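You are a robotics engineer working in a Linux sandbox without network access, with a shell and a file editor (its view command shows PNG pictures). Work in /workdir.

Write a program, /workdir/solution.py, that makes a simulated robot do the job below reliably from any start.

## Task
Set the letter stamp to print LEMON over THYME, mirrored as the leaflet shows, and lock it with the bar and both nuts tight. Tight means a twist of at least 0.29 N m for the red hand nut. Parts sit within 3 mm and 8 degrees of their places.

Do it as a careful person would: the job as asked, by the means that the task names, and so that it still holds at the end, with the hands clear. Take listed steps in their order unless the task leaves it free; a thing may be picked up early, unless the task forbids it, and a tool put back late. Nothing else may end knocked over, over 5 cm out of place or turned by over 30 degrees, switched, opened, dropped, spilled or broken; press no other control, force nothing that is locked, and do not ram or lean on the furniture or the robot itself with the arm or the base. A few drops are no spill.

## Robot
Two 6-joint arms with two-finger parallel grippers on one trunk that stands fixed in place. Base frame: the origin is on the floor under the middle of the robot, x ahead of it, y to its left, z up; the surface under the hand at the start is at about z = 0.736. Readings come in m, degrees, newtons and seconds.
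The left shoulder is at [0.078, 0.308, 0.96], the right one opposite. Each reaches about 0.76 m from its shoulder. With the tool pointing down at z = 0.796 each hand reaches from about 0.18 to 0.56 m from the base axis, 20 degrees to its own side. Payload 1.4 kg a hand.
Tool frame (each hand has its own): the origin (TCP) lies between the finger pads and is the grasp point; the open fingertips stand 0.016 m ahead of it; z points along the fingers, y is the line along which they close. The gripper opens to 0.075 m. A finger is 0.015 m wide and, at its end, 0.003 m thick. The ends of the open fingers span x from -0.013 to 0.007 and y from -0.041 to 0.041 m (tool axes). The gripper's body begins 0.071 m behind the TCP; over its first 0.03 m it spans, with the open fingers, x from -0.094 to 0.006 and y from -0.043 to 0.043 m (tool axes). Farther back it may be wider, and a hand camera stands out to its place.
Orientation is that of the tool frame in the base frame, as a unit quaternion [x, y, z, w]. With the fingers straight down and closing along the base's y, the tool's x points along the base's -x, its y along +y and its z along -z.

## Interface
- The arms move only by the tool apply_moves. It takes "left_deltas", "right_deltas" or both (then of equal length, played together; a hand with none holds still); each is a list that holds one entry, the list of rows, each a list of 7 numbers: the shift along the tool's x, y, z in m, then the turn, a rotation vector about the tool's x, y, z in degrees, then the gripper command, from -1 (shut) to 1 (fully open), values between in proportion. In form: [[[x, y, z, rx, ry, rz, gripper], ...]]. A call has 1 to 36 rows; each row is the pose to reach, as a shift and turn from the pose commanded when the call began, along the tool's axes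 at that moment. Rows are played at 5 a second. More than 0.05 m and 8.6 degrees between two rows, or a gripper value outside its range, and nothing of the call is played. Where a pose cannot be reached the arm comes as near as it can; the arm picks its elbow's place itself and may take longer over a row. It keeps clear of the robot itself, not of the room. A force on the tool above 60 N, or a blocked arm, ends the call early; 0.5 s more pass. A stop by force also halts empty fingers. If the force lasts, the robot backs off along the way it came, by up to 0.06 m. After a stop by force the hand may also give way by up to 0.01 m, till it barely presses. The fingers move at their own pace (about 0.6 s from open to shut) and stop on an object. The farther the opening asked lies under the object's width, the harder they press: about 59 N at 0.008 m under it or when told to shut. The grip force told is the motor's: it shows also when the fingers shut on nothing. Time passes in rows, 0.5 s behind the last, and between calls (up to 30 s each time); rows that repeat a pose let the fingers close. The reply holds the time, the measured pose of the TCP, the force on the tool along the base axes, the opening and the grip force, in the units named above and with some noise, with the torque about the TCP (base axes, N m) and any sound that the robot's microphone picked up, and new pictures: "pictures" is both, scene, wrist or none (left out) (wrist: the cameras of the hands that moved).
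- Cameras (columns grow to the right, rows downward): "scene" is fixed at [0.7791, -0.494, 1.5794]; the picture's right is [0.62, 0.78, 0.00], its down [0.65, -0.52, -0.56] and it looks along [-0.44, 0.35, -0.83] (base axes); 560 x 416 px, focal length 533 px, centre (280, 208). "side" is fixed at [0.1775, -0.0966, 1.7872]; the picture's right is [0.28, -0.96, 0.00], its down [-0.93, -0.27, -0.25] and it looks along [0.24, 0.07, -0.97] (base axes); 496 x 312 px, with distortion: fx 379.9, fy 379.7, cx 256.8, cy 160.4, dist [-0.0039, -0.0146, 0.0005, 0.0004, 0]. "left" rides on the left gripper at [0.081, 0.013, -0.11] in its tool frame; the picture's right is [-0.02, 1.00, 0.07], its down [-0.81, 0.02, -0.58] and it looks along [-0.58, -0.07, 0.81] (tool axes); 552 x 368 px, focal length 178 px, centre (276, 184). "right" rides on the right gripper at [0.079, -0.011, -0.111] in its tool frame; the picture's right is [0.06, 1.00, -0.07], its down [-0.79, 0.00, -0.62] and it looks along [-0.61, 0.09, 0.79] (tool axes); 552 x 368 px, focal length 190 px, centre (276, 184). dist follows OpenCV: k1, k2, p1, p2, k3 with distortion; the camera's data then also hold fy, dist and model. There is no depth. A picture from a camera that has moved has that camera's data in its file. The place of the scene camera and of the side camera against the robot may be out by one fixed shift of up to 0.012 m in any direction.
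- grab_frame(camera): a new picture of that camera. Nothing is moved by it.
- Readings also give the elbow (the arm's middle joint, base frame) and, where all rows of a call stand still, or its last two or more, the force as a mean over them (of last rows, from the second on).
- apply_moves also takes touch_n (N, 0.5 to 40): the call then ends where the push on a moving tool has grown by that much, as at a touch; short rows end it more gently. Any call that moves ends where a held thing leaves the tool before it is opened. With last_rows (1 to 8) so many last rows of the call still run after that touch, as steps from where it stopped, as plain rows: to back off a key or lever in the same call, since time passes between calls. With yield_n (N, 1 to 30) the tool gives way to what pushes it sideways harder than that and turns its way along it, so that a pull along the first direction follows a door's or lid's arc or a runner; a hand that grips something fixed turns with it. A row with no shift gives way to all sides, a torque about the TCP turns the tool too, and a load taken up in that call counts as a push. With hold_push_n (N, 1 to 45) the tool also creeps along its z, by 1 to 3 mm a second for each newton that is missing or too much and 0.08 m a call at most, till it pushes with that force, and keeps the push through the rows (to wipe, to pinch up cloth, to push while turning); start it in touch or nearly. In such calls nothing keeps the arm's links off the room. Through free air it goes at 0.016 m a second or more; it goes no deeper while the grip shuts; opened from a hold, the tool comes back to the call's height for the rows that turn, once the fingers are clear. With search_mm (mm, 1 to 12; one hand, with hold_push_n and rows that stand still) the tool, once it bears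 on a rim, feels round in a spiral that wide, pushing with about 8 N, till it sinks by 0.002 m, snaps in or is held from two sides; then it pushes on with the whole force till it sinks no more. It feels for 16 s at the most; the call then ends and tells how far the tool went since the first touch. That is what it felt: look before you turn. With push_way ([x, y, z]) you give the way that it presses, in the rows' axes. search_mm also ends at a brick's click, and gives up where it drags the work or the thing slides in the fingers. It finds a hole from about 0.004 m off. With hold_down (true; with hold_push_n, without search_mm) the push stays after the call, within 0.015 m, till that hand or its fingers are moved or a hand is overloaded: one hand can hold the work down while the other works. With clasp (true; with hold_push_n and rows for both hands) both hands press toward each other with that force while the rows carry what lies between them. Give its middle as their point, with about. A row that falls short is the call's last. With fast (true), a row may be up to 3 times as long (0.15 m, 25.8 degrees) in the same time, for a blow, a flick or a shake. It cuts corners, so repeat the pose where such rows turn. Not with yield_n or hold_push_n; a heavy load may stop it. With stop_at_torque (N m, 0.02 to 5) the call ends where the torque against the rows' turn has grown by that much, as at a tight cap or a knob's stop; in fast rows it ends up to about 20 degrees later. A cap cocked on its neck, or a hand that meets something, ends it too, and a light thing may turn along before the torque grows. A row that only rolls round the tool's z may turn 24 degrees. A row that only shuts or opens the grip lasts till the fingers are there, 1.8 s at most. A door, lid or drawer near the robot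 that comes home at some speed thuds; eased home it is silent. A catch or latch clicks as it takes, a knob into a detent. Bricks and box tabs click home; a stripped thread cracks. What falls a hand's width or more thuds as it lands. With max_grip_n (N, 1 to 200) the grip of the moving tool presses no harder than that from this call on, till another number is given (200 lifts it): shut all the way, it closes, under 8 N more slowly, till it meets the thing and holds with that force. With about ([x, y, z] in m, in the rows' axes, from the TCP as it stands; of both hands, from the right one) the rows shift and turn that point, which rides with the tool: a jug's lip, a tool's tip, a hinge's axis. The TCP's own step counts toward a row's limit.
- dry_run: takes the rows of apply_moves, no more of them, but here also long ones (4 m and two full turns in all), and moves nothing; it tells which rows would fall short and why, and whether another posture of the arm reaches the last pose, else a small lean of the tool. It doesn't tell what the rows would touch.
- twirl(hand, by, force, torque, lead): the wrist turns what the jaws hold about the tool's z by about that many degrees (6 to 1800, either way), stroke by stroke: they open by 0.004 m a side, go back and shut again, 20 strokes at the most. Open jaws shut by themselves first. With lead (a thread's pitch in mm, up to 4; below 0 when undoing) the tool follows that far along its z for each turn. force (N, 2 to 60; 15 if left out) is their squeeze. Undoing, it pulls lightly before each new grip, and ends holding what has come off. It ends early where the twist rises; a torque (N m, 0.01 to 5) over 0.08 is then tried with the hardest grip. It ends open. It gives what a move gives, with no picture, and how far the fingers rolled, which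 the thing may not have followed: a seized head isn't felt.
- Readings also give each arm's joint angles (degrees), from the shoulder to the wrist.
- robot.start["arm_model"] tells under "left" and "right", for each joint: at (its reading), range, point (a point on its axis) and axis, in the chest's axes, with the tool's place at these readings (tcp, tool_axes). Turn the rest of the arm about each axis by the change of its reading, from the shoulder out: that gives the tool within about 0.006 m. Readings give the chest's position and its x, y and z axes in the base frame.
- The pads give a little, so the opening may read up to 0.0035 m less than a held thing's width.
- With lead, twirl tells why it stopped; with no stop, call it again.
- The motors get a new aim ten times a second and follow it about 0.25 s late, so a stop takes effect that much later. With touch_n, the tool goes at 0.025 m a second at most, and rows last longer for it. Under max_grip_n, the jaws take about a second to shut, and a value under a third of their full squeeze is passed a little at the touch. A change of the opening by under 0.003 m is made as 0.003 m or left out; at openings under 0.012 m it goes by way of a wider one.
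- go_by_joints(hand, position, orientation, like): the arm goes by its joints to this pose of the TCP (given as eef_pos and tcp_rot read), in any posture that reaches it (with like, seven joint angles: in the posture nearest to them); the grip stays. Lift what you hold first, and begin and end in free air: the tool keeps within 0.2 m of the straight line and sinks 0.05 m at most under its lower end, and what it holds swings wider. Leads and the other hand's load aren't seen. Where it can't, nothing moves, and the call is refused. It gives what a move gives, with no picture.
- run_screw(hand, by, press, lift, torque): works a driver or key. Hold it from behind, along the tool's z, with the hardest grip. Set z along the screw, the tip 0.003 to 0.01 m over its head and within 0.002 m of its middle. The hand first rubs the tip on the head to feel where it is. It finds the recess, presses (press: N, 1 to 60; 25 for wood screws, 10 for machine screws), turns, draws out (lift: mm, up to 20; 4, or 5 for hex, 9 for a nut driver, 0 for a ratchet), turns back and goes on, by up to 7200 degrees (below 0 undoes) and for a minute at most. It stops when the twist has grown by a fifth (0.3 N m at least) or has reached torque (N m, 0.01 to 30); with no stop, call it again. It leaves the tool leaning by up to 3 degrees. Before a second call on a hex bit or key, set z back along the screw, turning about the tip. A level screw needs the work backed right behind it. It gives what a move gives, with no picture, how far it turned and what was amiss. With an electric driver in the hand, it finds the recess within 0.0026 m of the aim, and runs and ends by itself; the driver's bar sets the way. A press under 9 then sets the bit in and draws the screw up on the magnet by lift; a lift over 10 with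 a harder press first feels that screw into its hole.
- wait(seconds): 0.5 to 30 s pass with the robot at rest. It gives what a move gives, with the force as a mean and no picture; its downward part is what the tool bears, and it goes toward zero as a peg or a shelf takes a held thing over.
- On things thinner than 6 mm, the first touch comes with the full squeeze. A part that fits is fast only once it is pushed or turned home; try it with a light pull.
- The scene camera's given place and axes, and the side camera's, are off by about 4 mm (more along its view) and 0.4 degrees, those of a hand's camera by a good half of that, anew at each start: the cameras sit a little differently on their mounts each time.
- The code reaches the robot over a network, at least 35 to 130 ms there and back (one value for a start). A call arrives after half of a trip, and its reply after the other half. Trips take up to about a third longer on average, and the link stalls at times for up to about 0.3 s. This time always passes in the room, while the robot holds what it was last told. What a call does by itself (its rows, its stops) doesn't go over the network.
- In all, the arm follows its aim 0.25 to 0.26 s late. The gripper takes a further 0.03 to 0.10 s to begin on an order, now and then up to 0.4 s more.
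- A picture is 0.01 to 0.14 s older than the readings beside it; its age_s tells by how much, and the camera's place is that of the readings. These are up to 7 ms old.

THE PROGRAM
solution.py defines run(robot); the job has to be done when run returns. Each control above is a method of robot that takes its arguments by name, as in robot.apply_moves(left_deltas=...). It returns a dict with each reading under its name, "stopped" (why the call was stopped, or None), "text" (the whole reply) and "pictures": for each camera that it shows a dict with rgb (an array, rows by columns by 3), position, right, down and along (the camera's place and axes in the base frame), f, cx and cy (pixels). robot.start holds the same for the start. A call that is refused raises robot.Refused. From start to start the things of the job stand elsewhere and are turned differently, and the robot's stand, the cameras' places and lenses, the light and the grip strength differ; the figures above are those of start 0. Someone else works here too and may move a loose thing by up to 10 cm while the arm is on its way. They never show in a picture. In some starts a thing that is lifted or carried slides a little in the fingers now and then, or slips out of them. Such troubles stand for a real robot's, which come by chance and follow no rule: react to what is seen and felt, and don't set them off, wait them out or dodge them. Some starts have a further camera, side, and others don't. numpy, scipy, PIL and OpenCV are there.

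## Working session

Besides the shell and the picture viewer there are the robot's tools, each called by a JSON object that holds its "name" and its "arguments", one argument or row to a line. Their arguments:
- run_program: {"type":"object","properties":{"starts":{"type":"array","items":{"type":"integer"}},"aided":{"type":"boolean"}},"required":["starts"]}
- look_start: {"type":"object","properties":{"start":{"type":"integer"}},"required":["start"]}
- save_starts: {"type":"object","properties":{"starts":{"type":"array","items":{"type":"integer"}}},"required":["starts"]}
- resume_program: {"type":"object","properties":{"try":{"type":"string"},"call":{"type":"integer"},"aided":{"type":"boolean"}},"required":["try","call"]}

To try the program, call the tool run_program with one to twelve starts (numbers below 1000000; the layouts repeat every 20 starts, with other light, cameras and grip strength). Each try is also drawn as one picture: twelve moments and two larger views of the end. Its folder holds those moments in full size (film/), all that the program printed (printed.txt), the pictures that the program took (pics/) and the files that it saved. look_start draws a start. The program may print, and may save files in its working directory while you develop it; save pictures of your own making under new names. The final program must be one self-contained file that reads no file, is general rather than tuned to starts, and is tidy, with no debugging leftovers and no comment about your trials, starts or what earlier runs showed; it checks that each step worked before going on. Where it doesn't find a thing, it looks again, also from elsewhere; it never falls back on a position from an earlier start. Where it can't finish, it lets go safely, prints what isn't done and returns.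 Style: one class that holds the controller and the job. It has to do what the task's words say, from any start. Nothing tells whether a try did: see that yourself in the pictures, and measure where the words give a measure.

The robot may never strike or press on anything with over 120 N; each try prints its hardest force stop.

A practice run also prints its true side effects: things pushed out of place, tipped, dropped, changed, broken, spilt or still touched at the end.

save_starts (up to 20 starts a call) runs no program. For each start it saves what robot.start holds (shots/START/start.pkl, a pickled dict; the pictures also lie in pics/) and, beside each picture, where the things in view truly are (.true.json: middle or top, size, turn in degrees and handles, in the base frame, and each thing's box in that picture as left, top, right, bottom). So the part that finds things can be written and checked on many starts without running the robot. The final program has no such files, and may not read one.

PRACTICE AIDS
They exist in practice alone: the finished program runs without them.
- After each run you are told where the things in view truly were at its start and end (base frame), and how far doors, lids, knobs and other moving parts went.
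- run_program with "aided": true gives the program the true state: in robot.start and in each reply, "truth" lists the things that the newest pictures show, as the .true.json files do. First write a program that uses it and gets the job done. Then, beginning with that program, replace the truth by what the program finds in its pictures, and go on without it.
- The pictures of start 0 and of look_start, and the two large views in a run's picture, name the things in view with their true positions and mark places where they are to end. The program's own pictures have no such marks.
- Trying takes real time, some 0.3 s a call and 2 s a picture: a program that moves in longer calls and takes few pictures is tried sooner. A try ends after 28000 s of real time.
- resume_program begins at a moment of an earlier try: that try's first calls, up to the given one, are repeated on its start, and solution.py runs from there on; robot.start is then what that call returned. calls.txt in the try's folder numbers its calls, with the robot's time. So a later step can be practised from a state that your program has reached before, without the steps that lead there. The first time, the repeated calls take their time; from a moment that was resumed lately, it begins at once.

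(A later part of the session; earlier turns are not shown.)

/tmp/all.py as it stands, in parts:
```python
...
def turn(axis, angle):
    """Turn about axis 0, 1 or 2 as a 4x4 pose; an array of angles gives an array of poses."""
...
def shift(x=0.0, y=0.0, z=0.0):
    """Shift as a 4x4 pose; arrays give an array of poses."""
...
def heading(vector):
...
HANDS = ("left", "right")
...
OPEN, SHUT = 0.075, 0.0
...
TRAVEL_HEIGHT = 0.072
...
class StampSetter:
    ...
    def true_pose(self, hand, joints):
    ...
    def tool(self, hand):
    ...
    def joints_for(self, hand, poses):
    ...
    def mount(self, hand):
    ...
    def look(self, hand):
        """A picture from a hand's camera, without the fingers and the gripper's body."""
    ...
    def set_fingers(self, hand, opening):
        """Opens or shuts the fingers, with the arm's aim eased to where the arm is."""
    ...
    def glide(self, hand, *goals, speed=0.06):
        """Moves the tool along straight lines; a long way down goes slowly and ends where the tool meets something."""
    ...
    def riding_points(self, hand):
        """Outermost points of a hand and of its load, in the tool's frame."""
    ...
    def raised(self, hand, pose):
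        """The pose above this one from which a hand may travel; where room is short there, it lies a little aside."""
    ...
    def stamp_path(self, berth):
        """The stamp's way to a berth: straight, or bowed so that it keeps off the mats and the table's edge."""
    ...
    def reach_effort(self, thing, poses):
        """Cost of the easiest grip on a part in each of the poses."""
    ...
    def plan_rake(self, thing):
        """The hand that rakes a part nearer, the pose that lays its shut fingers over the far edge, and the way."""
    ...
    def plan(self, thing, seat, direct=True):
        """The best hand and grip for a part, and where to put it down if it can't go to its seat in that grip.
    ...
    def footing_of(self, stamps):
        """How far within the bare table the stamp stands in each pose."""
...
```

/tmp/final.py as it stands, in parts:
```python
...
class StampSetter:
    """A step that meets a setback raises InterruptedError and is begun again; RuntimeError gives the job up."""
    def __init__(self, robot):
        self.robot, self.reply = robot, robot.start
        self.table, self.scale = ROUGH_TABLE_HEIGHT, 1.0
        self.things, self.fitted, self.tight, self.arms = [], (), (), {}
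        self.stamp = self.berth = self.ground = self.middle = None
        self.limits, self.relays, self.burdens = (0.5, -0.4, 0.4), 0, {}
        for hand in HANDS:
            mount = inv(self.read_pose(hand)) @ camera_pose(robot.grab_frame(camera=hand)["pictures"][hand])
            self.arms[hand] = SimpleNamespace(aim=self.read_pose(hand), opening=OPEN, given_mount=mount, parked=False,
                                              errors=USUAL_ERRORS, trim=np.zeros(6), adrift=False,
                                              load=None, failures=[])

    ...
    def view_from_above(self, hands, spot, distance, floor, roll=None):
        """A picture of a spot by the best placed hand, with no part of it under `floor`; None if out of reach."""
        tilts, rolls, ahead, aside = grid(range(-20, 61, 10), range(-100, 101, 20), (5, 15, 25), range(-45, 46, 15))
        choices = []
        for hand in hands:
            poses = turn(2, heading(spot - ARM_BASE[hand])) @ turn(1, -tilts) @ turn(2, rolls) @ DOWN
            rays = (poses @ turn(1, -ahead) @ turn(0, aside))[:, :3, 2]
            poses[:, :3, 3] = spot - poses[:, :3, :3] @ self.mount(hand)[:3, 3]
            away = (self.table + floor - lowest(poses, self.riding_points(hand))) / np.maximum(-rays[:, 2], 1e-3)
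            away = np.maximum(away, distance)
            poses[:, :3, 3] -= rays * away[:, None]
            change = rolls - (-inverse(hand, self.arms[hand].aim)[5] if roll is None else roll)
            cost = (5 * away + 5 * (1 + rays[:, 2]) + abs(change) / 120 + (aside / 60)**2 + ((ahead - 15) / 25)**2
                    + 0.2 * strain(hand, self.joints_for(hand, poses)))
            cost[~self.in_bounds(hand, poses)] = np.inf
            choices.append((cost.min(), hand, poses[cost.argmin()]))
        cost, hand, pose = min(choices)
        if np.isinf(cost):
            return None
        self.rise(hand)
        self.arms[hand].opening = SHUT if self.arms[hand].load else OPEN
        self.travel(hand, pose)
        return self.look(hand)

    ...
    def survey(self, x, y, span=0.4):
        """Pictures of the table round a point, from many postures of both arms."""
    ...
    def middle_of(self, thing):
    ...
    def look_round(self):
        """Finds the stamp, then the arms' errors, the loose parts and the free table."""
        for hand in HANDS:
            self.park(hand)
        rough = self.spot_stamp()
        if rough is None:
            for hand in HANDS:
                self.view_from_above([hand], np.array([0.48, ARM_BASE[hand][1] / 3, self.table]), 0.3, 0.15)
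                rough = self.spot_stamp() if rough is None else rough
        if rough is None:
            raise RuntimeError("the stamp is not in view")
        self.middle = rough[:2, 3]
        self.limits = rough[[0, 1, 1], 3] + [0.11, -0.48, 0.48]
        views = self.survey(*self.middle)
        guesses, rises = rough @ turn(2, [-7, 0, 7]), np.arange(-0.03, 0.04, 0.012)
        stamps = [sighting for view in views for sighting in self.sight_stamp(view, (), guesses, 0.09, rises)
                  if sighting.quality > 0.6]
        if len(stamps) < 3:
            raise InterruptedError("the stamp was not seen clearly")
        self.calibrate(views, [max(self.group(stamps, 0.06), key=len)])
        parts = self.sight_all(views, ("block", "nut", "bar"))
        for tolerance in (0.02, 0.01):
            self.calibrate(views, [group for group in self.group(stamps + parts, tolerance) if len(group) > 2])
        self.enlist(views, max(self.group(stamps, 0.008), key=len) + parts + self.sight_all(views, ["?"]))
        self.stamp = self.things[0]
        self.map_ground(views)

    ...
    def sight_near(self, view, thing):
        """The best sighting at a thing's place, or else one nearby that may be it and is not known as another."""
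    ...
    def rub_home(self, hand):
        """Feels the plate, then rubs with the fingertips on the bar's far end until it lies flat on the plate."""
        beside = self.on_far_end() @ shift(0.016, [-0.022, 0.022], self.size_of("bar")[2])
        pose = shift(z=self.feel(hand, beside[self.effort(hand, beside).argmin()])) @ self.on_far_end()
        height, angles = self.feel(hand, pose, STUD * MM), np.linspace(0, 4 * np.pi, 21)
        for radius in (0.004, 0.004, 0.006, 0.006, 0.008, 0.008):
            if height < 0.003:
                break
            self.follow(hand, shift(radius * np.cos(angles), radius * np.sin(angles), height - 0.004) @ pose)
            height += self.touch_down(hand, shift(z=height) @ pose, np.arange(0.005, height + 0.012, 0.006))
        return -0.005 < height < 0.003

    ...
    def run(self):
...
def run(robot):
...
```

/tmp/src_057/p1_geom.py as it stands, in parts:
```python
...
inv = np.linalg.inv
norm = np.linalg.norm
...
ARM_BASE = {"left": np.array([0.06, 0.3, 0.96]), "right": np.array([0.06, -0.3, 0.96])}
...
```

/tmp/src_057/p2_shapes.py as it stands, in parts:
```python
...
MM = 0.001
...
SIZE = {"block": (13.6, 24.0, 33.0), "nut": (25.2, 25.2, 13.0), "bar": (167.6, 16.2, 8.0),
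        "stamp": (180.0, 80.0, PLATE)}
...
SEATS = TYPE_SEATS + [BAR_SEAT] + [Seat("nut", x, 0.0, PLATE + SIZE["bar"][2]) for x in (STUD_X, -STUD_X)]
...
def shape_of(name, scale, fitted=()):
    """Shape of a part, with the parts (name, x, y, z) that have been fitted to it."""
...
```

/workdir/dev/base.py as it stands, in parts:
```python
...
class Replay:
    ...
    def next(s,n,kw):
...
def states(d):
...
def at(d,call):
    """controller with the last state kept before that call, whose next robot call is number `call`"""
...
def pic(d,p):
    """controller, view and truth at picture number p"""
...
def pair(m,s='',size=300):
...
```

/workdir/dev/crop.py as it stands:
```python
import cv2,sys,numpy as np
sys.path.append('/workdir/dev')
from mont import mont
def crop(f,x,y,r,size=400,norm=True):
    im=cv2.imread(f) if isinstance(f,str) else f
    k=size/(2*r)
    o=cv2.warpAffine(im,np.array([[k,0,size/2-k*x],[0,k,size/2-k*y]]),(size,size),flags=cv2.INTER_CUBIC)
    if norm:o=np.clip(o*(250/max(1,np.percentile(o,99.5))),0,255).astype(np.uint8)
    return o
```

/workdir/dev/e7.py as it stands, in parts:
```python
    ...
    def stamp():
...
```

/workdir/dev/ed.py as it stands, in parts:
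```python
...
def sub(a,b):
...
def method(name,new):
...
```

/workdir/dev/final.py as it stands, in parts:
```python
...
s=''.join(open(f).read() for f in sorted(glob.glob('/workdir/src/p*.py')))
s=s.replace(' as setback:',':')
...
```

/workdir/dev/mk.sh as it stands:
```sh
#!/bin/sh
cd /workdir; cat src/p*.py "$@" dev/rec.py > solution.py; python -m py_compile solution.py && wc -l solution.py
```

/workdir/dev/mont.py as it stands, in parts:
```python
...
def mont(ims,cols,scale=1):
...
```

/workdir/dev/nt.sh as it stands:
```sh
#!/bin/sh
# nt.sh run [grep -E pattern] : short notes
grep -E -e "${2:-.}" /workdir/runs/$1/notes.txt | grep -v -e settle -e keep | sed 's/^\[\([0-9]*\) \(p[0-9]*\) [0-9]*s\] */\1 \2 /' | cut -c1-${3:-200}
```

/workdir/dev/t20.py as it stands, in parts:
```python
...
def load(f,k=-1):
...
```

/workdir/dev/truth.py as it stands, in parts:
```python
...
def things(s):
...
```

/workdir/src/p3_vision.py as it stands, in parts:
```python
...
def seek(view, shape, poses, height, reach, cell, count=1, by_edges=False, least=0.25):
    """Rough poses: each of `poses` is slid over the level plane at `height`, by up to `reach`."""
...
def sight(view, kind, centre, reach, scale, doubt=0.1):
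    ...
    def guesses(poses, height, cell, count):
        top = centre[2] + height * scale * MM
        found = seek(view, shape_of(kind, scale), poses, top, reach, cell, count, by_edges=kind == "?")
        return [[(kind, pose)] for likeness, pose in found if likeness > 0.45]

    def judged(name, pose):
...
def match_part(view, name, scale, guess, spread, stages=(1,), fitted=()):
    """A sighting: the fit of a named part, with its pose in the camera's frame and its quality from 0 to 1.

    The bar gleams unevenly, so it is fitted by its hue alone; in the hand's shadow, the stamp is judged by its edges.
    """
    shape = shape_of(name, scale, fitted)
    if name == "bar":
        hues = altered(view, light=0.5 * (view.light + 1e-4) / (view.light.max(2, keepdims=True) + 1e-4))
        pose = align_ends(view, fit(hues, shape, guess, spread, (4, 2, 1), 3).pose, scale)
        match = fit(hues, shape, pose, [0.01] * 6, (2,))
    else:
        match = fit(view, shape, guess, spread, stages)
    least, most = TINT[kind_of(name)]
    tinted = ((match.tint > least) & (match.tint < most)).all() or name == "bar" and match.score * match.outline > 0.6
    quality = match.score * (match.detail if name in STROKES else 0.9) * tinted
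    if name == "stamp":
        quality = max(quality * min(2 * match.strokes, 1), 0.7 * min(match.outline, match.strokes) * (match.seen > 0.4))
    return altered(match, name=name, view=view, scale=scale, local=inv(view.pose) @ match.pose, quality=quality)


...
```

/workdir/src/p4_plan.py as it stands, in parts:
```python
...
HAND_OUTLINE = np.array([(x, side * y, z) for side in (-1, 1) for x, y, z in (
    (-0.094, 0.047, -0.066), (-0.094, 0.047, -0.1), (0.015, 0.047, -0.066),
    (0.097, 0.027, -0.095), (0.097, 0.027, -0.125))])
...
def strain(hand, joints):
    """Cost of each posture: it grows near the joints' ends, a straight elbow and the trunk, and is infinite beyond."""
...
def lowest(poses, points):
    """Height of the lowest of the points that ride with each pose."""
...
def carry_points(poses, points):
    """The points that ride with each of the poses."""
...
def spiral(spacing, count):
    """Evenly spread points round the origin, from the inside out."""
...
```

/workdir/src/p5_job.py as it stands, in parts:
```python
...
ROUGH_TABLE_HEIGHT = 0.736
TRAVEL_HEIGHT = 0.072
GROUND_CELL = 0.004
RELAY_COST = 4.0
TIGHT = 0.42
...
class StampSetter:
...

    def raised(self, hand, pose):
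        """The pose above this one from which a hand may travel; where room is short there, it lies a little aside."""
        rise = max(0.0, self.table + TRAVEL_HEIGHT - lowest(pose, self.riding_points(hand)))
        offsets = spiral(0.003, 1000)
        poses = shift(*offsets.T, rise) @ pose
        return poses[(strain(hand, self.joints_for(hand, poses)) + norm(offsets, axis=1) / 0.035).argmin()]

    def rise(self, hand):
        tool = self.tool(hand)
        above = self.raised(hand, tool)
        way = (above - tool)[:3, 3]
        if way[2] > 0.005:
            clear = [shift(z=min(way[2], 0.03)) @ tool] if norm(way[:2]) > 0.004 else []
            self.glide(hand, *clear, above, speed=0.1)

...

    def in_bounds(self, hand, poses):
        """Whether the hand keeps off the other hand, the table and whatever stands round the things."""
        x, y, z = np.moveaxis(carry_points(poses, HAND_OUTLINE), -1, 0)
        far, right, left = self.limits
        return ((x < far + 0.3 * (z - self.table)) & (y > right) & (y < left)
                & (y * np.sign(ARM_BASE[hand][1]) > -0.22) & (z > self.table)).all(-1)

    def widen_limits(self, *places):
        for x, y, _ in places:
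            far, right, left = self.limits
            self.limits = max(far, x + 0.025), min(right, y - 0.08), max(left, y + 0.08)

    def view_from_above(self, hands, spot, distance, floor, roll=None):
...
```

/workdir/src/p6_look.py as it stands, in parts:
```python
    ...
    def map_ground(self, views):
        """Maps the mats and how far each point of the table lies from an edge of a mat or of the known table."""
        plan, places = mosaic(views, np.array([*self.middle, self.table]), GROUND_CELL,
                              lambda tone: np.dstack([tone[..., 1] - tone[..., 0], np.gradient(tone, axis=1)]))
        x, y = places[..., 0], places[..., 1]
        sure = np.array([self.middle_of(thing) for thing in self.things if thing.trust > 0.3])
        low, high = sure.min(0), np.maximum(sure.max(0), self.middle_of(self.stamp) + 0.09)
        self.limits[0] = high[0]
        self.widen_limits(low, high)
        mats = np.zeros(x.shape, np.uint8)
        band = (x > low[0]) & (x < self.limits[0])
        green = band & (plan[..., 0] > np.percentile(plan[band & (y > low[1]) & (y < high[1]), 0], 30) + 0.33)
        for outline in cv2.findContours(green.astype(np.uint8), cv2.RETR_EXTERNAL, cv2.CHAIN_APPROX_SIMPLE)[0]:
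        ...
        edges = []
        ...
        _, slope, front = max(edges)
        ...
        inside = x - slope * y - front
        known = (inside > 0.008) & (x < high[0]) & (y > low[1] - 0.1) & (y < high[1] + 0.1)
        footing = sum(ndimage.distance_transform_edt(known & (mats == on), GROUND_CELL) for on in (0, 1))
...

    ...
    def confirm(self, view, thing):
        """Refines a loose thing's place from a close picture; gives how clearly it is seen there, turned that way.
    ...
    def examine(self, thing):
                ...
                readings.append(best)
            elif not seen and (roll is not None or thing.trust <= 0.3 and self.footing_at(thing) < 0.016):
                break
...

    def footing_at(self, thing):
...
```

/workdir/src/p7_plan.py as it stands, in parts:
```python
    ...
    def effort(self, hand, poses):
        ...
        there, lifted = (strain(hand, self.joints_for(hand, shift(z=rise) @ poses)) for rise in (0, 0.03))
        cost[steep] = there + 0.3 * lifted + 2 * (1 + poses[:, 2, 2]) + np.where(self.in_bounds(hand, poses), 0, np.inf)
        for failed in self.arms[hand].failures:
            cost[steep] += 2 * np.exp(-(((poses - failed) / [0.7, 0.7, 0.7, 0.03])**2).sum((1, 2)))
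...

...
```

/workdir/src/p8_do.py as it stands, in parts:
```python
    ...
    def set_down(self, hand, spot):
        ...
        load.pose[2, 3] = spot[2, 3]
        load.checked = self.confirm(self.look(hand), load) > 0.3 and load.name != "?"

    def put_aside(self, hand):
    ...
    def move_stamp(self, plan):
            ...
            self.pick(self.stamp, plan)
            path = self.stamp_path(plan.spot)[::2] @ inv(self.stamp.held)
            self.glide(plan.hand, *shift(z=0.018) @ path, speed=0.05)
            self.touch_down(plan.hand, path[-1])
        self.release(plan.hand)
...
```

View /workdir/dev/a.png

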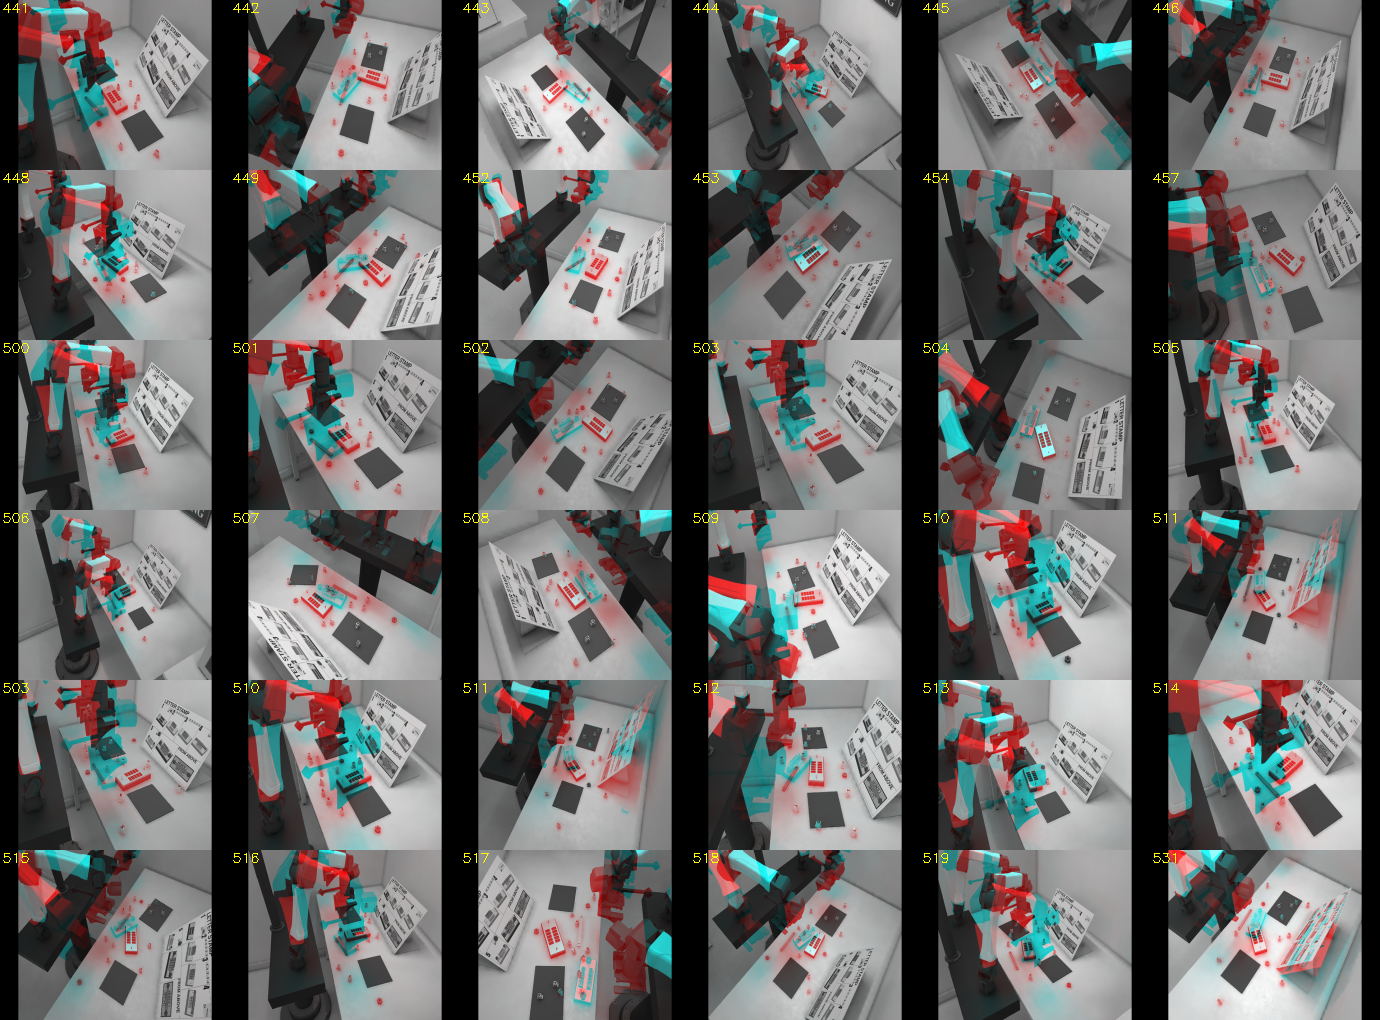

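```bash
cd /workdir; cat > dev/u11.py <<'E'
exec(open('/workdir/dev/base.py').read())
ims=[]
for p in (35,36,203,204,233,234):
    J,v,_=pic('059_start513',p);c=np.array([0.408,0.105,J.table])
    if p<40: J.scale,J.table=1.0548,0.7357;J.arms=states('059_start513')[2][1]['arms'];v.pose=J.true_pose(v.hand,v.joints)@J.mount(v.hand);c[2]=J.table
    poses=shift(*c)@turn(2,np.arange(0,180,5))
    F=seek(v,shape_of('bar',J.scale),poses,c[2]+SIZE['bar'][2]*J.scale*MM,0.02,0.003,4,least=0.1)
    E=seek(v,shape_of('bar',J.scale),poses,c[2]+SIZE['bar'][2]*J.scale*MM,0.02,0.003,4,by_edges=True,least=0.1)
    for tag,(lk,pose) in [('tone',F[0]),('edge',E[0]),('true',(0,shift(*c)@turn(2,-87)))]:
        m=match_part(v,'bar',J.scale,pose,(6,6,0.2,0.1,0.1,10))
        print(p,tag,f'like {lk:.2f} q {m.quality:.2f} score {m.score:.2f} out {m.outline:.2f} tint {m.tint} seen {m.seen:.2f}',((m.pose[:3,3]-c)*1000).round(),f'{heading(m.pose[:,0]):.0f}')
    ims.append(pair(m,str(p),260))
cv2.imwrite('/workdir/dev/a.png',mont(ims,3))
E
python dev/u11.py; grep -n "bar" src/p2_shapes.py | head
```

```text
35 tone like 0.44 q 0.83 score 0.92 out 0.71 tint [-0.17 -0.66] seen 1.00 [-3. -2.  0.] 92
35 edge like 0.62 q 0.00 score 0.94 out 0.32 tint [-0.29 -0.33] seen 1.00 [-22. -14.  -0.] 92
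35 true like 0.00 q 0.84 score 0.93 out 0.71 tint [-0.16 -0.66] seen 1.00 [-3. -2.  0.] -88
36 tone like 0.44 q 0.00 score 0.86 out 0.55 tint [-0.19 -0.57] seen 1.00 [-5. -5. -0.] 95
36 edge like 0.66 q 0.00 score 0.93 out 0.29 tint [-0.27 -0.36] seen 1.00 [-20.  -9.  -0.] 92
36 true like 0.00 q 0.00 score 0.89 out 0.65 tint [-0.2  -0.55] seen 1.00 [-2. -4.  0.] -88
203 tone like 0.36 q 0.78 score 0.87 out 0.69 tint [-0.19 -0.7 ] seen 1.00 [-5. -2.  0.] 92
203 edge like 0.53 q 0.00 score 0.71 out 0.30 tint [-0.22 -0.51] seen 1.00 [ 4. -3. -0.] 85
203 true like 0.00 q 0.78 score 0.87 out 0.70 tint [-0.19 -0.7 ] seen 1.00 [-5. -2.  0.] -88
204 tone like 0.43 q 0.00 score 0.81 out 0.45 tint [-0.18 -0.51] seen 1.00 [-8. -4.  0.] 97
204 edge like 0.67 q 0.00 score 0.93 out 0.30 tint [-0.27 -0.36] seen 1.00 [-21.  -8.  -0.] 92
204 true like 0.00 q 0.00 score 0.90 out 0.66 tint [-0.18 -0.45] seen 1.00 [-3. -4.  0.] -88
233 tone like 0.37 q 0.79 score 0.87 out 0.77 tint [-0.11 -0.67] seen 1.00 [-5. -3.  0.] 92
233 edge like 0.60 q 0.00 score 0.67 out 0.31 tint [-0.19 -0.52] seen 1.00 [ 4. -3. -0.] 85
233 true like 0.00 q 0.79 score 0.88 out 0.77 tint [-0.11 -0.67] seen 1.00 [-5. -3.  0.] -88
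234 tone like 0.46 q 0.00 score 0.84 out 0.51 tint [-0.16 -0.52] seen 1.00 [-6. -4. -0.] 96
234 edge like 0.68 q 0.00 score 0.94 out 0.30 tint [-0.27 -0.36] seen 1.00 [-21.  -6.  -0.] 92
234 true like 0.00 q 0.81 score 0.90 out 0.69 tint [-0.15 -0.48] seen 1.00 [-3. -4.  0.] -88
7:SIZE = {"block": (13.6, 24.0, 33.0), "nut": (25.2, 25.2, 13.0), "bar": (167.6, 16.2, 8.0),
11:SYMMETRY = {"nut": 60, "bar": 180, "stamp": 180, "O": 180, "N": 180, "H": 180, "?": 180}
17:BAR_SEAT = Seat("bar", 0.0, 0.0, PLATE)
18:SEATS = TYPE_SEATS + [BAR_SEAT] + [Seat("nut", x, 0.0, PLATE + SIZE["bar"][2]) for x in (STUD_X, -STUD_X)]
61:TINT = {"block": [(-0.35, -0.95), (0.65, 0.25)], "nut": [(1.1, -9), (5, 2)], "bar": [(-0.2, -9), (1.3, -0.7)],
73:    if name == "bar":
```

View /workdir/dev/a.png

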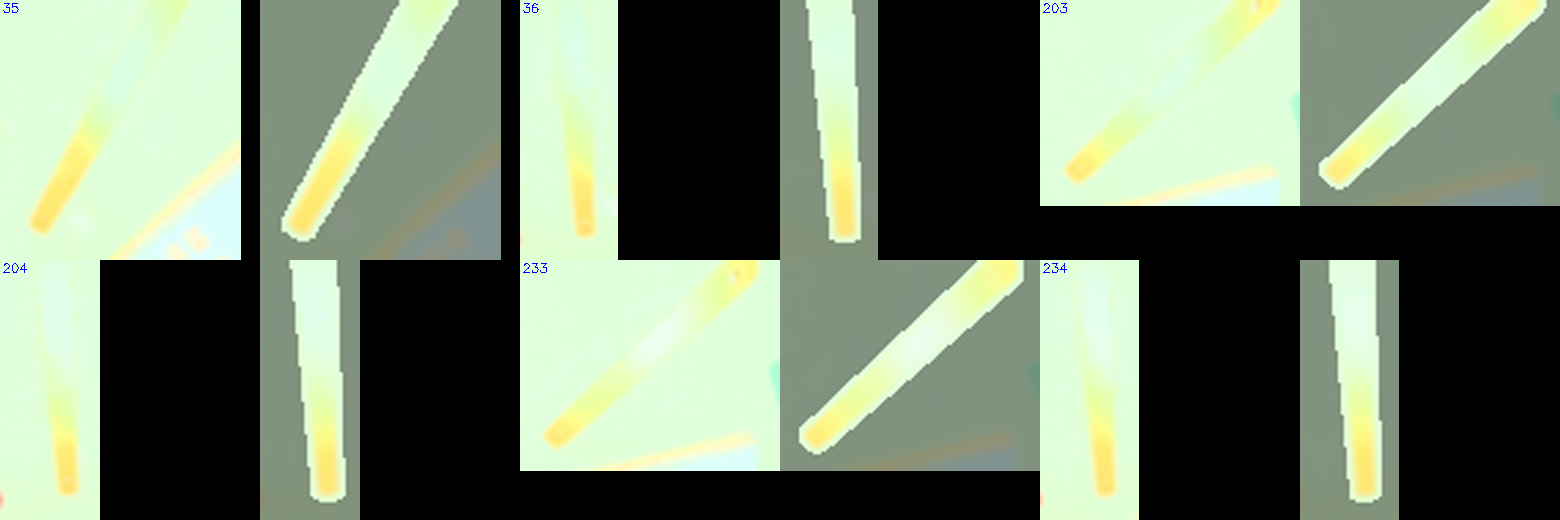

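```bash
cd /workdir; rm -rf /tmp/src_059; cp -r src /tmp/src_059; python - <<'E'
exec(open('dev/ed.py').read())
sub('''        return [[(kind, pose)] for likeness, pose in found if likeness > 0.45]
''','''        return [[(kind, pose)] for likeness, pose in found if likeness > 0.45 or kind == "bar" and doubt < 1]
''')
sub('name == "bar" and match.score * match.outline > 0.6','name == "bar" and match.score * match.outline > 0.5')
sub('''            elif not seen and (roll is not None or thing.trust <= 0.3 and self.footing_at(thing) < 0.016):''',
    '''            elif not seen and thing.trust <= 0.3 and (roll is not None or self.footing_at(thing) < 0.016):''')
sub('''        load.checked = self.confirm(self.look(hand), load) > 0.3 and load.name != "?"
''','''        stands = self.confirm(self.look(hand), load) > 0.3
        load.checked = stands and load.name != "?"
        if not stands:
            self.set_fingers(hand, SHUT)
            if self.reply[hand + "_opening"] > 0.4 * load.width:
                self.arms[hand].load = load
                raise InterruptedError("the load clung to a finger")
''')
sub('''            path = self.stamp_path(plan.spot)[::2] @ inv(self.stamp.held)
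            self.glide(plan.hand, *shift(z=0.018) @ path, speed=0.05)
''','''            places = self.stamp_path(plan.spot)
            lift = 0.011 if self.fitted and self.footing_of(places).min() > 0.01 else 0.018
            path = places[::2] @ inv(self.stamp.held)
            self.glide(plan.hand, *shift(z=lift) @ path, speed=0.05)
''')
method('raised','''    def raised(self, hand, pose):
        """The pose above this one from which a hand may travel; where room is short there, it lies a little aside."""
        rise = max(0.0, self.table + TRAVEL_HEIGHT - lowest(pose, self.riding_points(hand)))
        offsets = spiral(0.003, 1000)
        poses = shift(*offsets.T, rise) @ pose
        cost = strain(hand, self.joints_for(hand, poses)) + 100 * self.overreach(poses).clip(0)
        return poses[(cost + norm(offsets, axis=1) / 0.035).argmin()]
''')
sub('''        if way[2] > 0.005:
            clear =''','''        if way[2] > 0.005 or self.overreach(tool) > 0.005:
            clear =''')
method('in_bounds','''    def overreach(self, poses):
        """How far the hand stands out beyond the far side of the working area in each pose."""
        x, _, z = np.moveaxis(carry_points(poses, HAND_OUTLINE), -1, 0)
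        return (x - 0.3 * (z - self.table)).max(-1) - self.limits[0]

    def in_bounds(self, hand, poses, at_work=False):
        """Whether the hand keeps off the other hand, the table and whatever stands round the things.

        At work on a part beyond the working area, it may take the room right over that part.
        """
        _, y, z = np.moveaxis(carry_points(poses, HAND_OUTLINE), -1, 0)
        far, right, left = self.limits
        within = (y > right) & (y < left) & (y * np.sign(ARM_BASE[hand][1]) > -0.22) & (z > self.table)
        return within.all(-1) & (self.overreach(poses) < at_work * (poses[..., 0, 3] + 0.03 - far).clip(0))
''')
sub('''        cost[steep] = there + 0.3 * lifted + 2 * (1 + poses[:, 2, 2]) + np.where(self.in_bounds(hand, poses), 0, np.inf)
''','''        allowed = self.in_bounds(hand, poses, at_work=True)
        cost[steep] = np.where(allowed, there + 0.3 * lifted + 2 * (1 + poses[:, 2, 2]), np.inf)
''')
sub('''            self.limits = max(far, x + 0.025), min(right, y - 0.08), max(left, y + 0.08)
''','''            far = min(max(far, x + 0.025), self.middle[0] + WORKING_DEPTH)
            self.limits = far, min(right, y - 0.08), max(left, y + 0.08)
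''')
sub('TRAVEL_HEIGHT = 0.072\n','TRAVEL_HEIGHT = 0.072\nWORKING_DEPTH = 0.185\n')
sub('known = (inside > 0.008) & (x < high[0]) &','known = (inside > 0.008) & (x < self.limits[0] - 0.025) &')
E
sh dev/mk.sh; grep -n "HAND_OUTLINE" -A2 src/p2_shapes.py src/p4_plan.py src/p1_geom.py | head; grep -n "def carry_points" -A4 src/*.py
cat > dev/u12.py <<'E'
exec(open('/workdir/dev/base.py').read())
QUIET=True
for d in sys.argv[1:]:
    S=states(d);c=[c for c,s in S if s['ground'] is not None][1];J=at(d,c+1);far0=J.limits[0]
    far=sorted([t for t in J.things if t.trust>0.15 and t is not J.stamp],key=lambda t:-t.pose[0,3])[:2]
    for t in far:
        seat=next((s for s in SEATS if s.name==t.name),None)
        if not seat: continue
        out=[]
        for cap in (9,0.185):
            J.limits=(min(max(far0,far[0].pose[0,3]+0.025),J.middle[0]+cap),*J.limits[1:])
            r=J.reach_effort(t,t.pose[None])[0];p=J.plan(t,seat);g=t.pose@turn(2,p.slack)@p.grip;up=J.raised(p.hand,g)
            out.append(f'far {J.limits[0]:.3f} reach {r:.1f} cost {p.cost:.1f} raised {((up-g)[:3,3]*1000).round()} over {J.overreach(up)*1000:.0f} rake {J.plan_rake(t).cost:.1f}')
        print(d[-3:],t.name,t.pose[:2,3].round(3),*out,sep=' | ')
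E
(python dev/u12.py 059_start511 059_start503 059_start516 059_start519 > /tmp/u0.txt 2>&1 & python dev/u12.py 059_start512 059_start513 054_start442 054_start446 > /tmp/u1.txt 2>&1; wait); cat /tmp/u0.txt /tmp/u1.txt
```

```text
2371 solution.py
src/p4_plan.py:14:HAND_OUTLINE = np.array([(x, side * y, z) for side in (-1, 1) for x, y, z in (
src/p4_plan.py-15-    (-0.094, 0.047, -0.066), (-0.094, 0.047, -0.1), (0.015, 0.047, -0.066),
src/p4_plan.py-16-    (0.097, 0.027, -0.095), (0.097, 0.027, -0.125))])
src/p4_plan.py:96:def carry_points(poses, points):
src/p4_plan.py-97-    """The points that ride with each of the poses."""
src/p4_plan.py-98-    return points @ np.swapaxes(poses[..., :3, :3], -1, -2) + poses[..., None, :3, 3]
src/p4_plan.py-99-
src/p4_plan.py-100-
511 | M | [ 0.7  -0.31] | far 0.728 reach 0.6 cost 5.2 raised [ 0.  0. 57.] over -59 rake 23.9 | far 0.649 reach 0.6 cost 5.2 raised [-21.   3.  57.] over -1 rake 23.9
511 | E | [0.63 0.19] | far 0.728 reach 0.3 cost 4.6 raised [ 0.  0. 58.] over -105 rake 2.4 | far 0.649 reach 0.3 cost 4.6 raised [ 0.  0. 58.] over -26 rake 2.4
503 | M | [ 0.69 -0.34] | far 0.720 reach 0.6 cost 5.5 raised [ 0.  0. 54.] over -46 rake 0.9 | far 0.709 reach 0.6 cost 5.5 raised [ 0.  0. 54.] over -35 rake 0.9
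503 | nut | [0.69 0.14] | far 0.720 reach 0.7 cost inf raised [ 0.  0. 87.] over -81 rake 0.8 | far 0.709 reach 0.7 cost inf raised [ 0.  0. 87.] over -70 rake 0.8
516 | M | [0.65 0.2 ] | far 0.674 reach 0.3 cost 2.2 raised [ 0.  0. 54.] over -39 rake 0.6 | far 0.643 reach 0.3 cost 2.2 raised [ 0.  0. 54.] over -8 rake 0.6
516 | N | [0.59 0.09] | far 0.674 reach 0.3 cost 5.0 raised [ 0.  0. 61.] over -92 rake 3.8 | far 0.643 reach 0.3 cost 5.0 raised [ 0.  0. 61.] over -61 rake 3.8
519 | T | [0.62 0.18] | far 0.642 reach 0.3 cost 4.9 raised [ 0.  0. 54.] over -38 rake 0.6 | far 0.622 reach 0.3 cost 4.9 raised [ 0.  0. 54.] over -18 rake 0.6
519 | E | [ 0.55 -0.05] | far 0.642 reach 0.2 cost 4.7 raised [-6. -1. 61.] over -72 rake 0.6 | far 0.622 reach 0.2 cost 4.7 raised [-6. -1. 61.] over -52 rake 0.6
512 | H | [ 0.67 -0.11] | far 0.699 reach 0.7 cost 7.6 raised [-6. -1. 59.] over -64 rake 4.6 | far 0.691 reach 0.7 cost 7.6 raised [-6. -1. 59.] over -56 rake 4.6
512 | nut | [0.67 0.01] | far 0.699 reach 3.3 cost 197.3 raised [-9. -5. 71.] over -64 rake 1.3 | far 0.691 reach 3.3 cost 197.3 raised [-9. -5. 71.] over -56 rake 1.3
513 | L | [0.66 0.4 ] | far 0.688 reach 0.5 cost 2.5 raised [-12.   1.  62.] over -40 rake 0.9 | far 0.688 reach 0.5 cost 2.5 raised [-12.   1.  62.] over -40 rake 0.9
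513 | Y | [ 0.66 -0.12] | far 0.688 reach 0.7 cost 7.3 raised [-6. -1. 54.] over -41 rake 7.8 | far 0.688 reach 0.7 cost 7.3 raised [-6. -1. 54.] over -41 rake 7.8
442 | O | [0.67 0.04] | far 0.696 reach 1.0 cost 20.4 raised [-12.   8.  54.] over -84 rake 1.3 | far 0.696 reach 1.0 cost 20.4 raised [-12.   8.  54.] over -84 rake 1.3
442 | Y | [0.62 0.44] | far 0.696 reach 0.3 cost 4.7 raised [ 0.  0. 52.] over -79 rake 0.6 | far 0.696 reach 0.3 cost 4.7 raised [ 0.  0. 52.] over -79 rake 0.6
446 | E | [0.69 0.23] | far 0.720 reach 0.7 cost 9.0 raised [-16.   4.  64.] over -63 rake 0.8 | far 0.720 reach 0.7 cost 9.0 raised [-16.   4.  64.] over -63 rake 0.8
446 | T | [0.67 0.09] | far 0.720 reach 0.6 cost 7.2 raised [ 0.  0. 57.] over -89 rake 0.9 | far 0.720 reach 0.6 cost 7.2 raised [ 0.  0. 57.] over -89 rake 0.9
```

```bash
cd /workdir; python - <<'E'
exec(open('dev/ed.py').read())
sub('''        if way[2] > 0.005 or self.overreach(tool) > 0.005:''','''        if way[2] > 0.005:''')
sub('''        cost = strain(hand, self.joints_for(hand, poses)) + 100 * self.overreach(poses).clip(0)
        return poses[(cost + norm(offsets, axis=1) / 0.035).argmin()]
''','''        beyond = np.maximum(self.overreach(poses, self.riding_points(hand)) + 0.015, 0)
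        cost = strain(hand, self.joints_for(hand, poses)) + norm(offsets, axis=1) / 0.035 + beyond / 0.01
        return poses[cost.argmin()]
''')
sub('''    def overreach(self, poses):
        """How far the hand stands out beyond the far side of the working area in each pose."""
        x, _, z = np.moveaxis(carry_points(poses, HAND_OUTLINE), -1, 0)
''','''    def overreach(self, poses, points=HAND_OUTLINE):
        """How far the points of a hand stand out beyond the far side of the working area in each pose."""
        x, _, z = np.moveaxis(carry_points(poses, points), -1, 0)
''')
E
sh dev/mk.sh; sed -i 's/g=t.pose@turn(2,p.slack)@p.grip;up=J.raised(p.hand,g)/g=t.pose@turn(2,p.slack)@p.grip;J.arms[p.hand].opening=OPEN;u0=J.raised(p.hand,g);t.held=inv(p.grip);J.arms[p.hand].load=t;J.arms[p.hand].opening=0;up=J.raised(p.hand,g);J.arms[p.hand].load=None/; s/raised {/open {((u0-g)[:3,3]*1000).round()} raised {/; s/for cap in (9,0.185)/for cap in (0.185,)/; s/ rake {J.plan_rake(t).cost:.1f}//' dev/u12.py
(python dev/u12.py 059_start511 059_start503 059_start516 059_start519 > /tmp/u0.txt 2>&1 & python dev/u12.py 059_start512 059_start513 054_start442 054_start446 > /tmp/u1.txt 2>&1; wait); cat /tmp/u0.txt /tmp/u1.txt
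cat > dev/u13.py <<'E'
exec(open('/workdir/dev/base.py').read())
# how far the hands went beyond the capped limit in a run, call by call
for d in sys.argv[1:]:
    S=states(d);c=[c for c,s in S if s['ground'] is not None][1];J=at(d,c+1);J.limits=(J.middle[0]+0.185,*J.limits[1:]);out=[]
    for k,(n,kw,o) in enumerate(J.robot.log):
        for h in HANDS:
            if h+'_deltas' in kw:
                J.reply=o;J.arms[h].opening=o[h+'_opening'];J.arms[h].load=None;T=J.tool(h);x=J.overreach(T,J.riding_points(h))
                if x>0: out.append(f'{k}{h[0]}:{x*1000:.0f}@{T[1,3]:.2f}')
    print(d,J.middle,*out[:45])
E
python dev/u13.py 059_start531 059_start511 059_start512 054_start442
```

```text
2372 solution.py
511 | M | [ 0.7  -0.31] | far 0.649 reach 0.6 cost 5.2 open [-57.  -4.  57.] raised [-60.   1.  72.] over -44
511 | E | [0.63 0.19] | far 0.649 reach 0.3 cost 4.6 open [ 0.  0. 58.] raised [ 0.  0. 73.] over -30
503 | M | [ 0.69 -0.34] | far 0.709 reach 0.6 cost 5.5 open [-2.  2. 54.] raised [ 0.  0. 70.] over -40
503 | nut | [0.69 0.14] | far 0.709 reach 0.7 cost inf open [ 0.  0. 87.] raised [ 0.  0. 87.] over -70
516 | M | [0.65 0.2 ] | far 0.643 reach 0.3 cost 2.2 open [-8.  3. 54.] raised [-8.  3. 70.] over -21
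516 | N | [0.59 0.09] | far 0.643 reach 0.3 cost 5.0 open [ 0.  0. 61.] raised [ 0.  0. 77.] over -66
519 | T | [0.62 0.18] | far 0.622 reach 0.3 cost 4.9 open [ 0.  0. 54.] raised [ 0.  0. 70.] over -23
519 | E | [ 0.55 -0.05] | far 0.622 reach 0.2 cost 4.7 open [-6. -1. 61.] raised [-9. -5. 77.] over -60
512 | H | [ 0.67 -0.11] | far 0.691 reach 0.7 cost 7.6 open [-6. -1. 59.] raised [-9. -5. 75.] over -64
512 | nut | [0.67 0.01] | far 0.691 reach 3.3 cost 197.3 open [-9. -5. 71.] raised [-9. -5. 70.] over -56
513 | L | [0.66 0.4 ] | far 0.688 reach 0.5 cost 2.5 open [-12.   1.  62.] raised [-12.   1.  79.] over -46
513 | Y | [ 0.66 -0.12] | far 0.688 reach 0.7 cost 7.3 open [-6. -1. 54.] raised [-6. -1. 72.] over -46
442 | O | [0.67 0.04] | far 0.696 reach 1.0 cost 20.4 open [-12.   8.  54.] raised [-12.   8.  70.] over -89
442 | Y | [0.62 0.44] | far 0.696 reach 0.3 cost 4.7 open [ 0.  0. 52.] raised [ 0.  0. 68.] over -84
446 | E | [0.69 0.23] | far 0.720 reach 0.7 cost 9.0 open [-16.   4.  64.] raised [-16.   4.  81.] over -69
446 | T | [0.67 0.09] | far 0.720 reach 0.6 cost 7.2 open [ 0.  0. 57.] raised [ 0.  0. 74.] over -94
059_start531 [ 0.46 -0.18] 506r:55@-0.26 508r:35@-0.31 510r:50@-0.30 512r:54@-0.31 513r:55@-0.31 514r:53@-0.31 515r:56@-0.31 516r:61@-0.31 517r:56@-0.31 519r:59@-0.31 520r:59@-0.30 521r:59@-0.31 522r:59@-0.31 523r:33@-0.31
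059_start511 [ 0.46 -0.2 ] 196r:70@-0.36 198r:35@-0.30 200r:40@-0.31 202r:46@-0.31 203r:48@-0.31 204r:51@-0.31 205r:53@-0.31 206r:53@-0.31 207r:58@-0.31 209r:60@-0.31 210r:60@-0.30 211r:33@-0.31 502r:36@0.00 505l:52@0.05 508r:67@-0.20 510r:57@-0.05 514r:55@-0.14 529r:10@-0.19 531r:50@-0.09 533r:48@-0.09 549l:9@-0.02 551l:26@0.10 619l:81@0.06 623l:38@0.09 625l:66@0.17 627l:39@0.21 629l:24@0.20 631l:21@0.20 634l:0@0.09 636l:11@0.11 744l:91@0.15 748l:71@0.07 752l:79@0.14 754l:79@0.11 758l:72@0.05 762l:78@0.16 768l:46@0.18
059_start512 [0.51 0.04]
054_start442 [0.6  0.15]
```

```bash
cd /workdir; python - <<'E'
exec(open('dev/ed.py').read())
sub('''self.overreach(poses, self.riding_points(hand)) + 0.015, 0)''','''self.depth_of(poses, self.riding_points(hand)) + 0.015 - self.backdrop, 0)''')
method('overreach','''    def depth_of(self, poses, points):
        """How far ahead the points of a hand lie in each pose; what stands at the back leans away, so height helps."""
        x, _, z = np.moveaxis(carry_points(poses, points), -1, 0)
        return (x - 0.3 * (z - self.table)).max(-1)
''')
sub('''        return within.all(-1) & (self.overreach(poses) < at_work * (poses[..., 0, 3] + 0.03 - far).clip(0))
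''','''        far = np.maximum(far, poses[..., 0, 3] + 0.03) if at_work else far
        return within.all(-1) & (self.depth_of(poses, HAND_OUTLINE) < far)
''')
sub('''            far = min(max(far, x + 0.025), self.middle[0] + WORKING_DEPTH)
            self.limits = far, min(right, y - 0.08), max(left, y + 0.08)
''','''            self.limits = min(max(far, x + 0.025), self.backdrop), min(right, y - 0.08), max(left, y + 0.08)
''')
sub('''        self.limits, self.relays, self.burdens = (0.5, -0.4, 0.4), 0, {}
''','''        self.limits, self.backdrop, self.relays, self.burdens = (0.5, -0.4, 0.4), 0.58, 0, {}
''')
sub('''        self.middle = rough[:2, 3]
''','''        self.middle, self.backdrop = rough[:2, 3], rough[0, 3] + WORKING_DEPTH
''')
sub('''            cost[~self.in_bounds(hand, poses)] = np.inf
            choices.append((cost.min(), hand, poses[cost.argmin()]))''','''            cost += np.maximum(self.depth_of(poses, self.riding_points(hand)) - self.backdrop, 0) / 0.01
            cost[~self.in_bounds(hand, poses)] = np.inf
            choices.append((cost.min(), hand, poses[cost.argmin()]))''')
E
sh dev/mk.sh
cat > dev/u14.py <<'E'
exec(open('/workdir/dev/base.py').read())
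QUIET=True
for d in sys.argv[1:]:
    S=states(d);c=[c for c,s in S if s['ground'] is not None][1];J=at(d,c+1)
    far=sorted([t for t in J.things if t.trust>0.15 and t is not J.stamp],key=lambda t:-t.pose[0,3])[:2]
    got=[];J.rise=lambda h:None;J.travel=lambda h,p:got.append((h,p));J.look=lambda h:None
    J.limits=(min(J.limits[0],J.middle[0]+0.185),*J.limits[1:])
    for t in far:
        out=[]
        for back in (9,J.middle[0]+0.185):
            J.backdrop=back
            for roll in (None,-60,60,0):
                J.view_from_above(HANDS,J.middle_of(t),0.15,TRAVEL_HEIGHT,roll);h,p=got[-1];r=J.middle_of(t)-(p@J.mount(h))[:3,3]
                out.append(f'{norm(r):.2f}/{np.degrees(np.arcsin(-r[2]/norm(r))):.0f}/{(J.depth_of(p,J.riding_points(h))-J.middle[0]-0.185)*1000:.0f}')
            out.append('||')
        print(d[-3:],t.name,*out)
    for back in (9,J.middle[0]+0.185):
        J.backdrop=back;J.limits=(J.middle[0]+0.11,J.middle[1]-.48,J.middle[1]+.48);got.clear();J.survey(*J.middle);P=np.array([p for h,p in got])
        if back<9: print('  survey changed',(abs(P-P0).max((1,2))>1e-6).sum())
        P0=P
E
(python dev/u14.py 059_start511 059_start503 059_start516 > /tmp/u0.txt 2>&1 & python dev/u14.py 059_start519 059_start512 054_start446 > /tmp/u1.txt 2>&1; wait); cat /tmp/u0.txt /tmp/u1.txt; python dev/final.py
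```

```text
2373 solution.py
511 M 0.19/71/73 0.19/71/73 0.19/71/69 0.19/71/73 || 0.22/60/2 0.22/60/2 0.22/60/-3 0.22/60/-3 ||
511 E 0.20/78/-9 0.20/78/-9 0.18/53/-4 0.20/78/-9 || 0.20/78/-9 0.20/78/-9 0.18/53/-4 0.20/78/-9 ||
  survey changed 0
503 M 0.21/73/-15 0.18/71/11 0.21/73/-15 0.21/73/-15 || 0.21/73/-15 0.20/65/-16 0.21/73/-15 0.21/73/-15 ||
503 nut 0.22/73/-25 0.22/73/-25 0.19/62/14 0.22/73/-25 || 0.22/73/-25 0.22/73/-25 0.21/58/-18 0.22/73/-25 ||
  survey changed 0
516 M 0.19/72/11 0.19/72/11 0.19/73/33 0.19/72/11 || 0.20/73/-1 0.20/73/-1 0.20/67/0 0.20/73/-1 ||
516 N 0.19/71/-82 0.20/78/-47 0.18/72/-2 0.20/78/-47 || 0.19/71/-82 0.20/78/-47 0.18/72/-2 0.20/78/-47 ||
  survey changed 0
519 T 0.20/78/8 0.20/78/8 0.20/74/5 0.20/78/8 || 0.20/74/-22 0.20/74/-22 0.20/63/-2 0.20/74/-22 ||
519 E 0.21/73/-102 0.17/68/-15 0.19/81/-67 0.15/55/-33 || 0.21/73/-102 0.17/68/-15 0.19/81/-67 0.15/55/-33 ||
  survey changed 0
512 H 0.21/73/-32 0.18/71/30 0.21/73/-32 0.21/73/-32 || 0.21/73/-32 0.20/65/-2 0.21/73/-32 0.21/73/-32 ||
512 nut 0.20/71/-43 0.20/71/-43 0.19/71/26 0.19/71/26 || 0.20/71/-43 0.20/71/-43 0.21/71/-42 0.20/71/-43 ||
  survey changed 0
446 E 0.21/73/-45 0.21/73/-45 0.20/73/-30 0.20/73/-30 || 0.21/73/-45 0.21/73/-45 0.20/73/-30 0.20/73/-30 ||
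446 T 0.20/73/-75 0.20/73/-75 0.19/79/-9 0.20/73/-75 || 0.20/73/-75 0.20/73/-75 0.19/79/-9 0.20/73/-75 ||
  survey changed 0
lines 2264 undefined {'reason'} unused {'__init__', '_'}
attrs never read {None}
long 0
```

```bash
cd /workdir; for r in $(ls runs | grep -E "^0(48|49|5[2459])"); do sh dev/nt.sh $r 'bar end|FITTED .bar' 60 | awk '/bar end/{h=$NF} /FITTED/{printf "%s ", h}'; done | tr ' ' '\n' | sort -n | tr '\n' ' '; echo; for r in $(ls runs | grep -E "^0(48|49|5[2459])"); do sh dev/nt.sh $r 'stamp \[|FITTED .bar' 60 | awk -v r=$r '/stamp/{h=$4} /FITTED/{printf "%s\n", h" "r}'; done | sort | head -5; echo; for r in $(ls runs | grep -E "^0(5[2459])"); do sh dev/nt.sh $r 'lifted|confirm|FITTED|stamp' 70 | awk -v r=$r '/confirm/&&l{split($0,a,/[][]/);n=split(a[2],b," ");m=0;for(i=1;i<=n;i++)if(b[i]>m)m=b[i];if(m<=0.3)print r,$0} {l=/lifted/}'; done
```

```text
-3.9 -0.67 -0.6 -0.38 -0.34 -0.33 -0.26 -0.23 -0.18 -0.17 -0.17 -0.12 -0.11 -0.08 -0.01 0.08 0.08 0.09 0.11 0.12 0.12 0.13 0.13 0.15 0.2 0.2 0.21 0.24 0.24 0.24 0.24 0.25 0.26 0.27 0.28 0.29 0.31 0.31 0.34 0.37 0.42 0.45 0.49 0.54 0.56 0.56 0.57 0.59 0.64 0.66 0.71 0.71 0.73 0.92 0.96 1.01 1.08 1.21 1.41 
[0.26 052_start433
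[0.26 052_start435
[0.3 049_start364
[0.31 052_start431
[0.36 059_start503

059_start511 191 p61 confirm M [-0] 0 -0.46 1 [-0.9 0.15 0.06 0 0 0]
```

```bash
cd /workdir; python - <<'E'
exec(open('dev/ed.py').read())
sub('return -0.005 < height < 0.003','return -0.0025 < height < 0.003')
E
python - <<'E'
exec(open('/workdir/dev/base.py').read())
QUIET=True
# replay a logged try through the new code, to catch slips of the pen
for d in ('059_start515',):
    R=Replay(d,260);J=StampSetter(R)
    try: J.run()
    except End as e: print(d,e,R.k,len(J.fitted))
for p in (203,204,233,234):
    J,v,_=pic('059_start513',p);t=SimpleNamespace(name='bar',pose=shift(0.408,0.105,J.table)@turn(2,-87),trust=1.5,checked=False);J.things=[x for x in J.things if x.name!='bar']+[t]
    s=J.sight_near(v,t);print(p,s and (round(s.quality,2),s.pose[:2,3].round(3),round(heading(s.pose[:,0]))))
E
python dev/final.py; grep -n "note(\|#dev\|debug" solution.py | head; rm -rf /tmp/src_060; cp -r src /tmp/src_060
```

```text
059_start515 log ended 260 3
203 (np.float64(0.78), array([0.4, 0.1]), 92)
204 None
233 (np.float64(0.79), array([0.4, 0.1]), 92)
234 None
lines 2264 undefined {'reason'} unused {'_', '__init__'}
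attrs never read {None}
long 0
```

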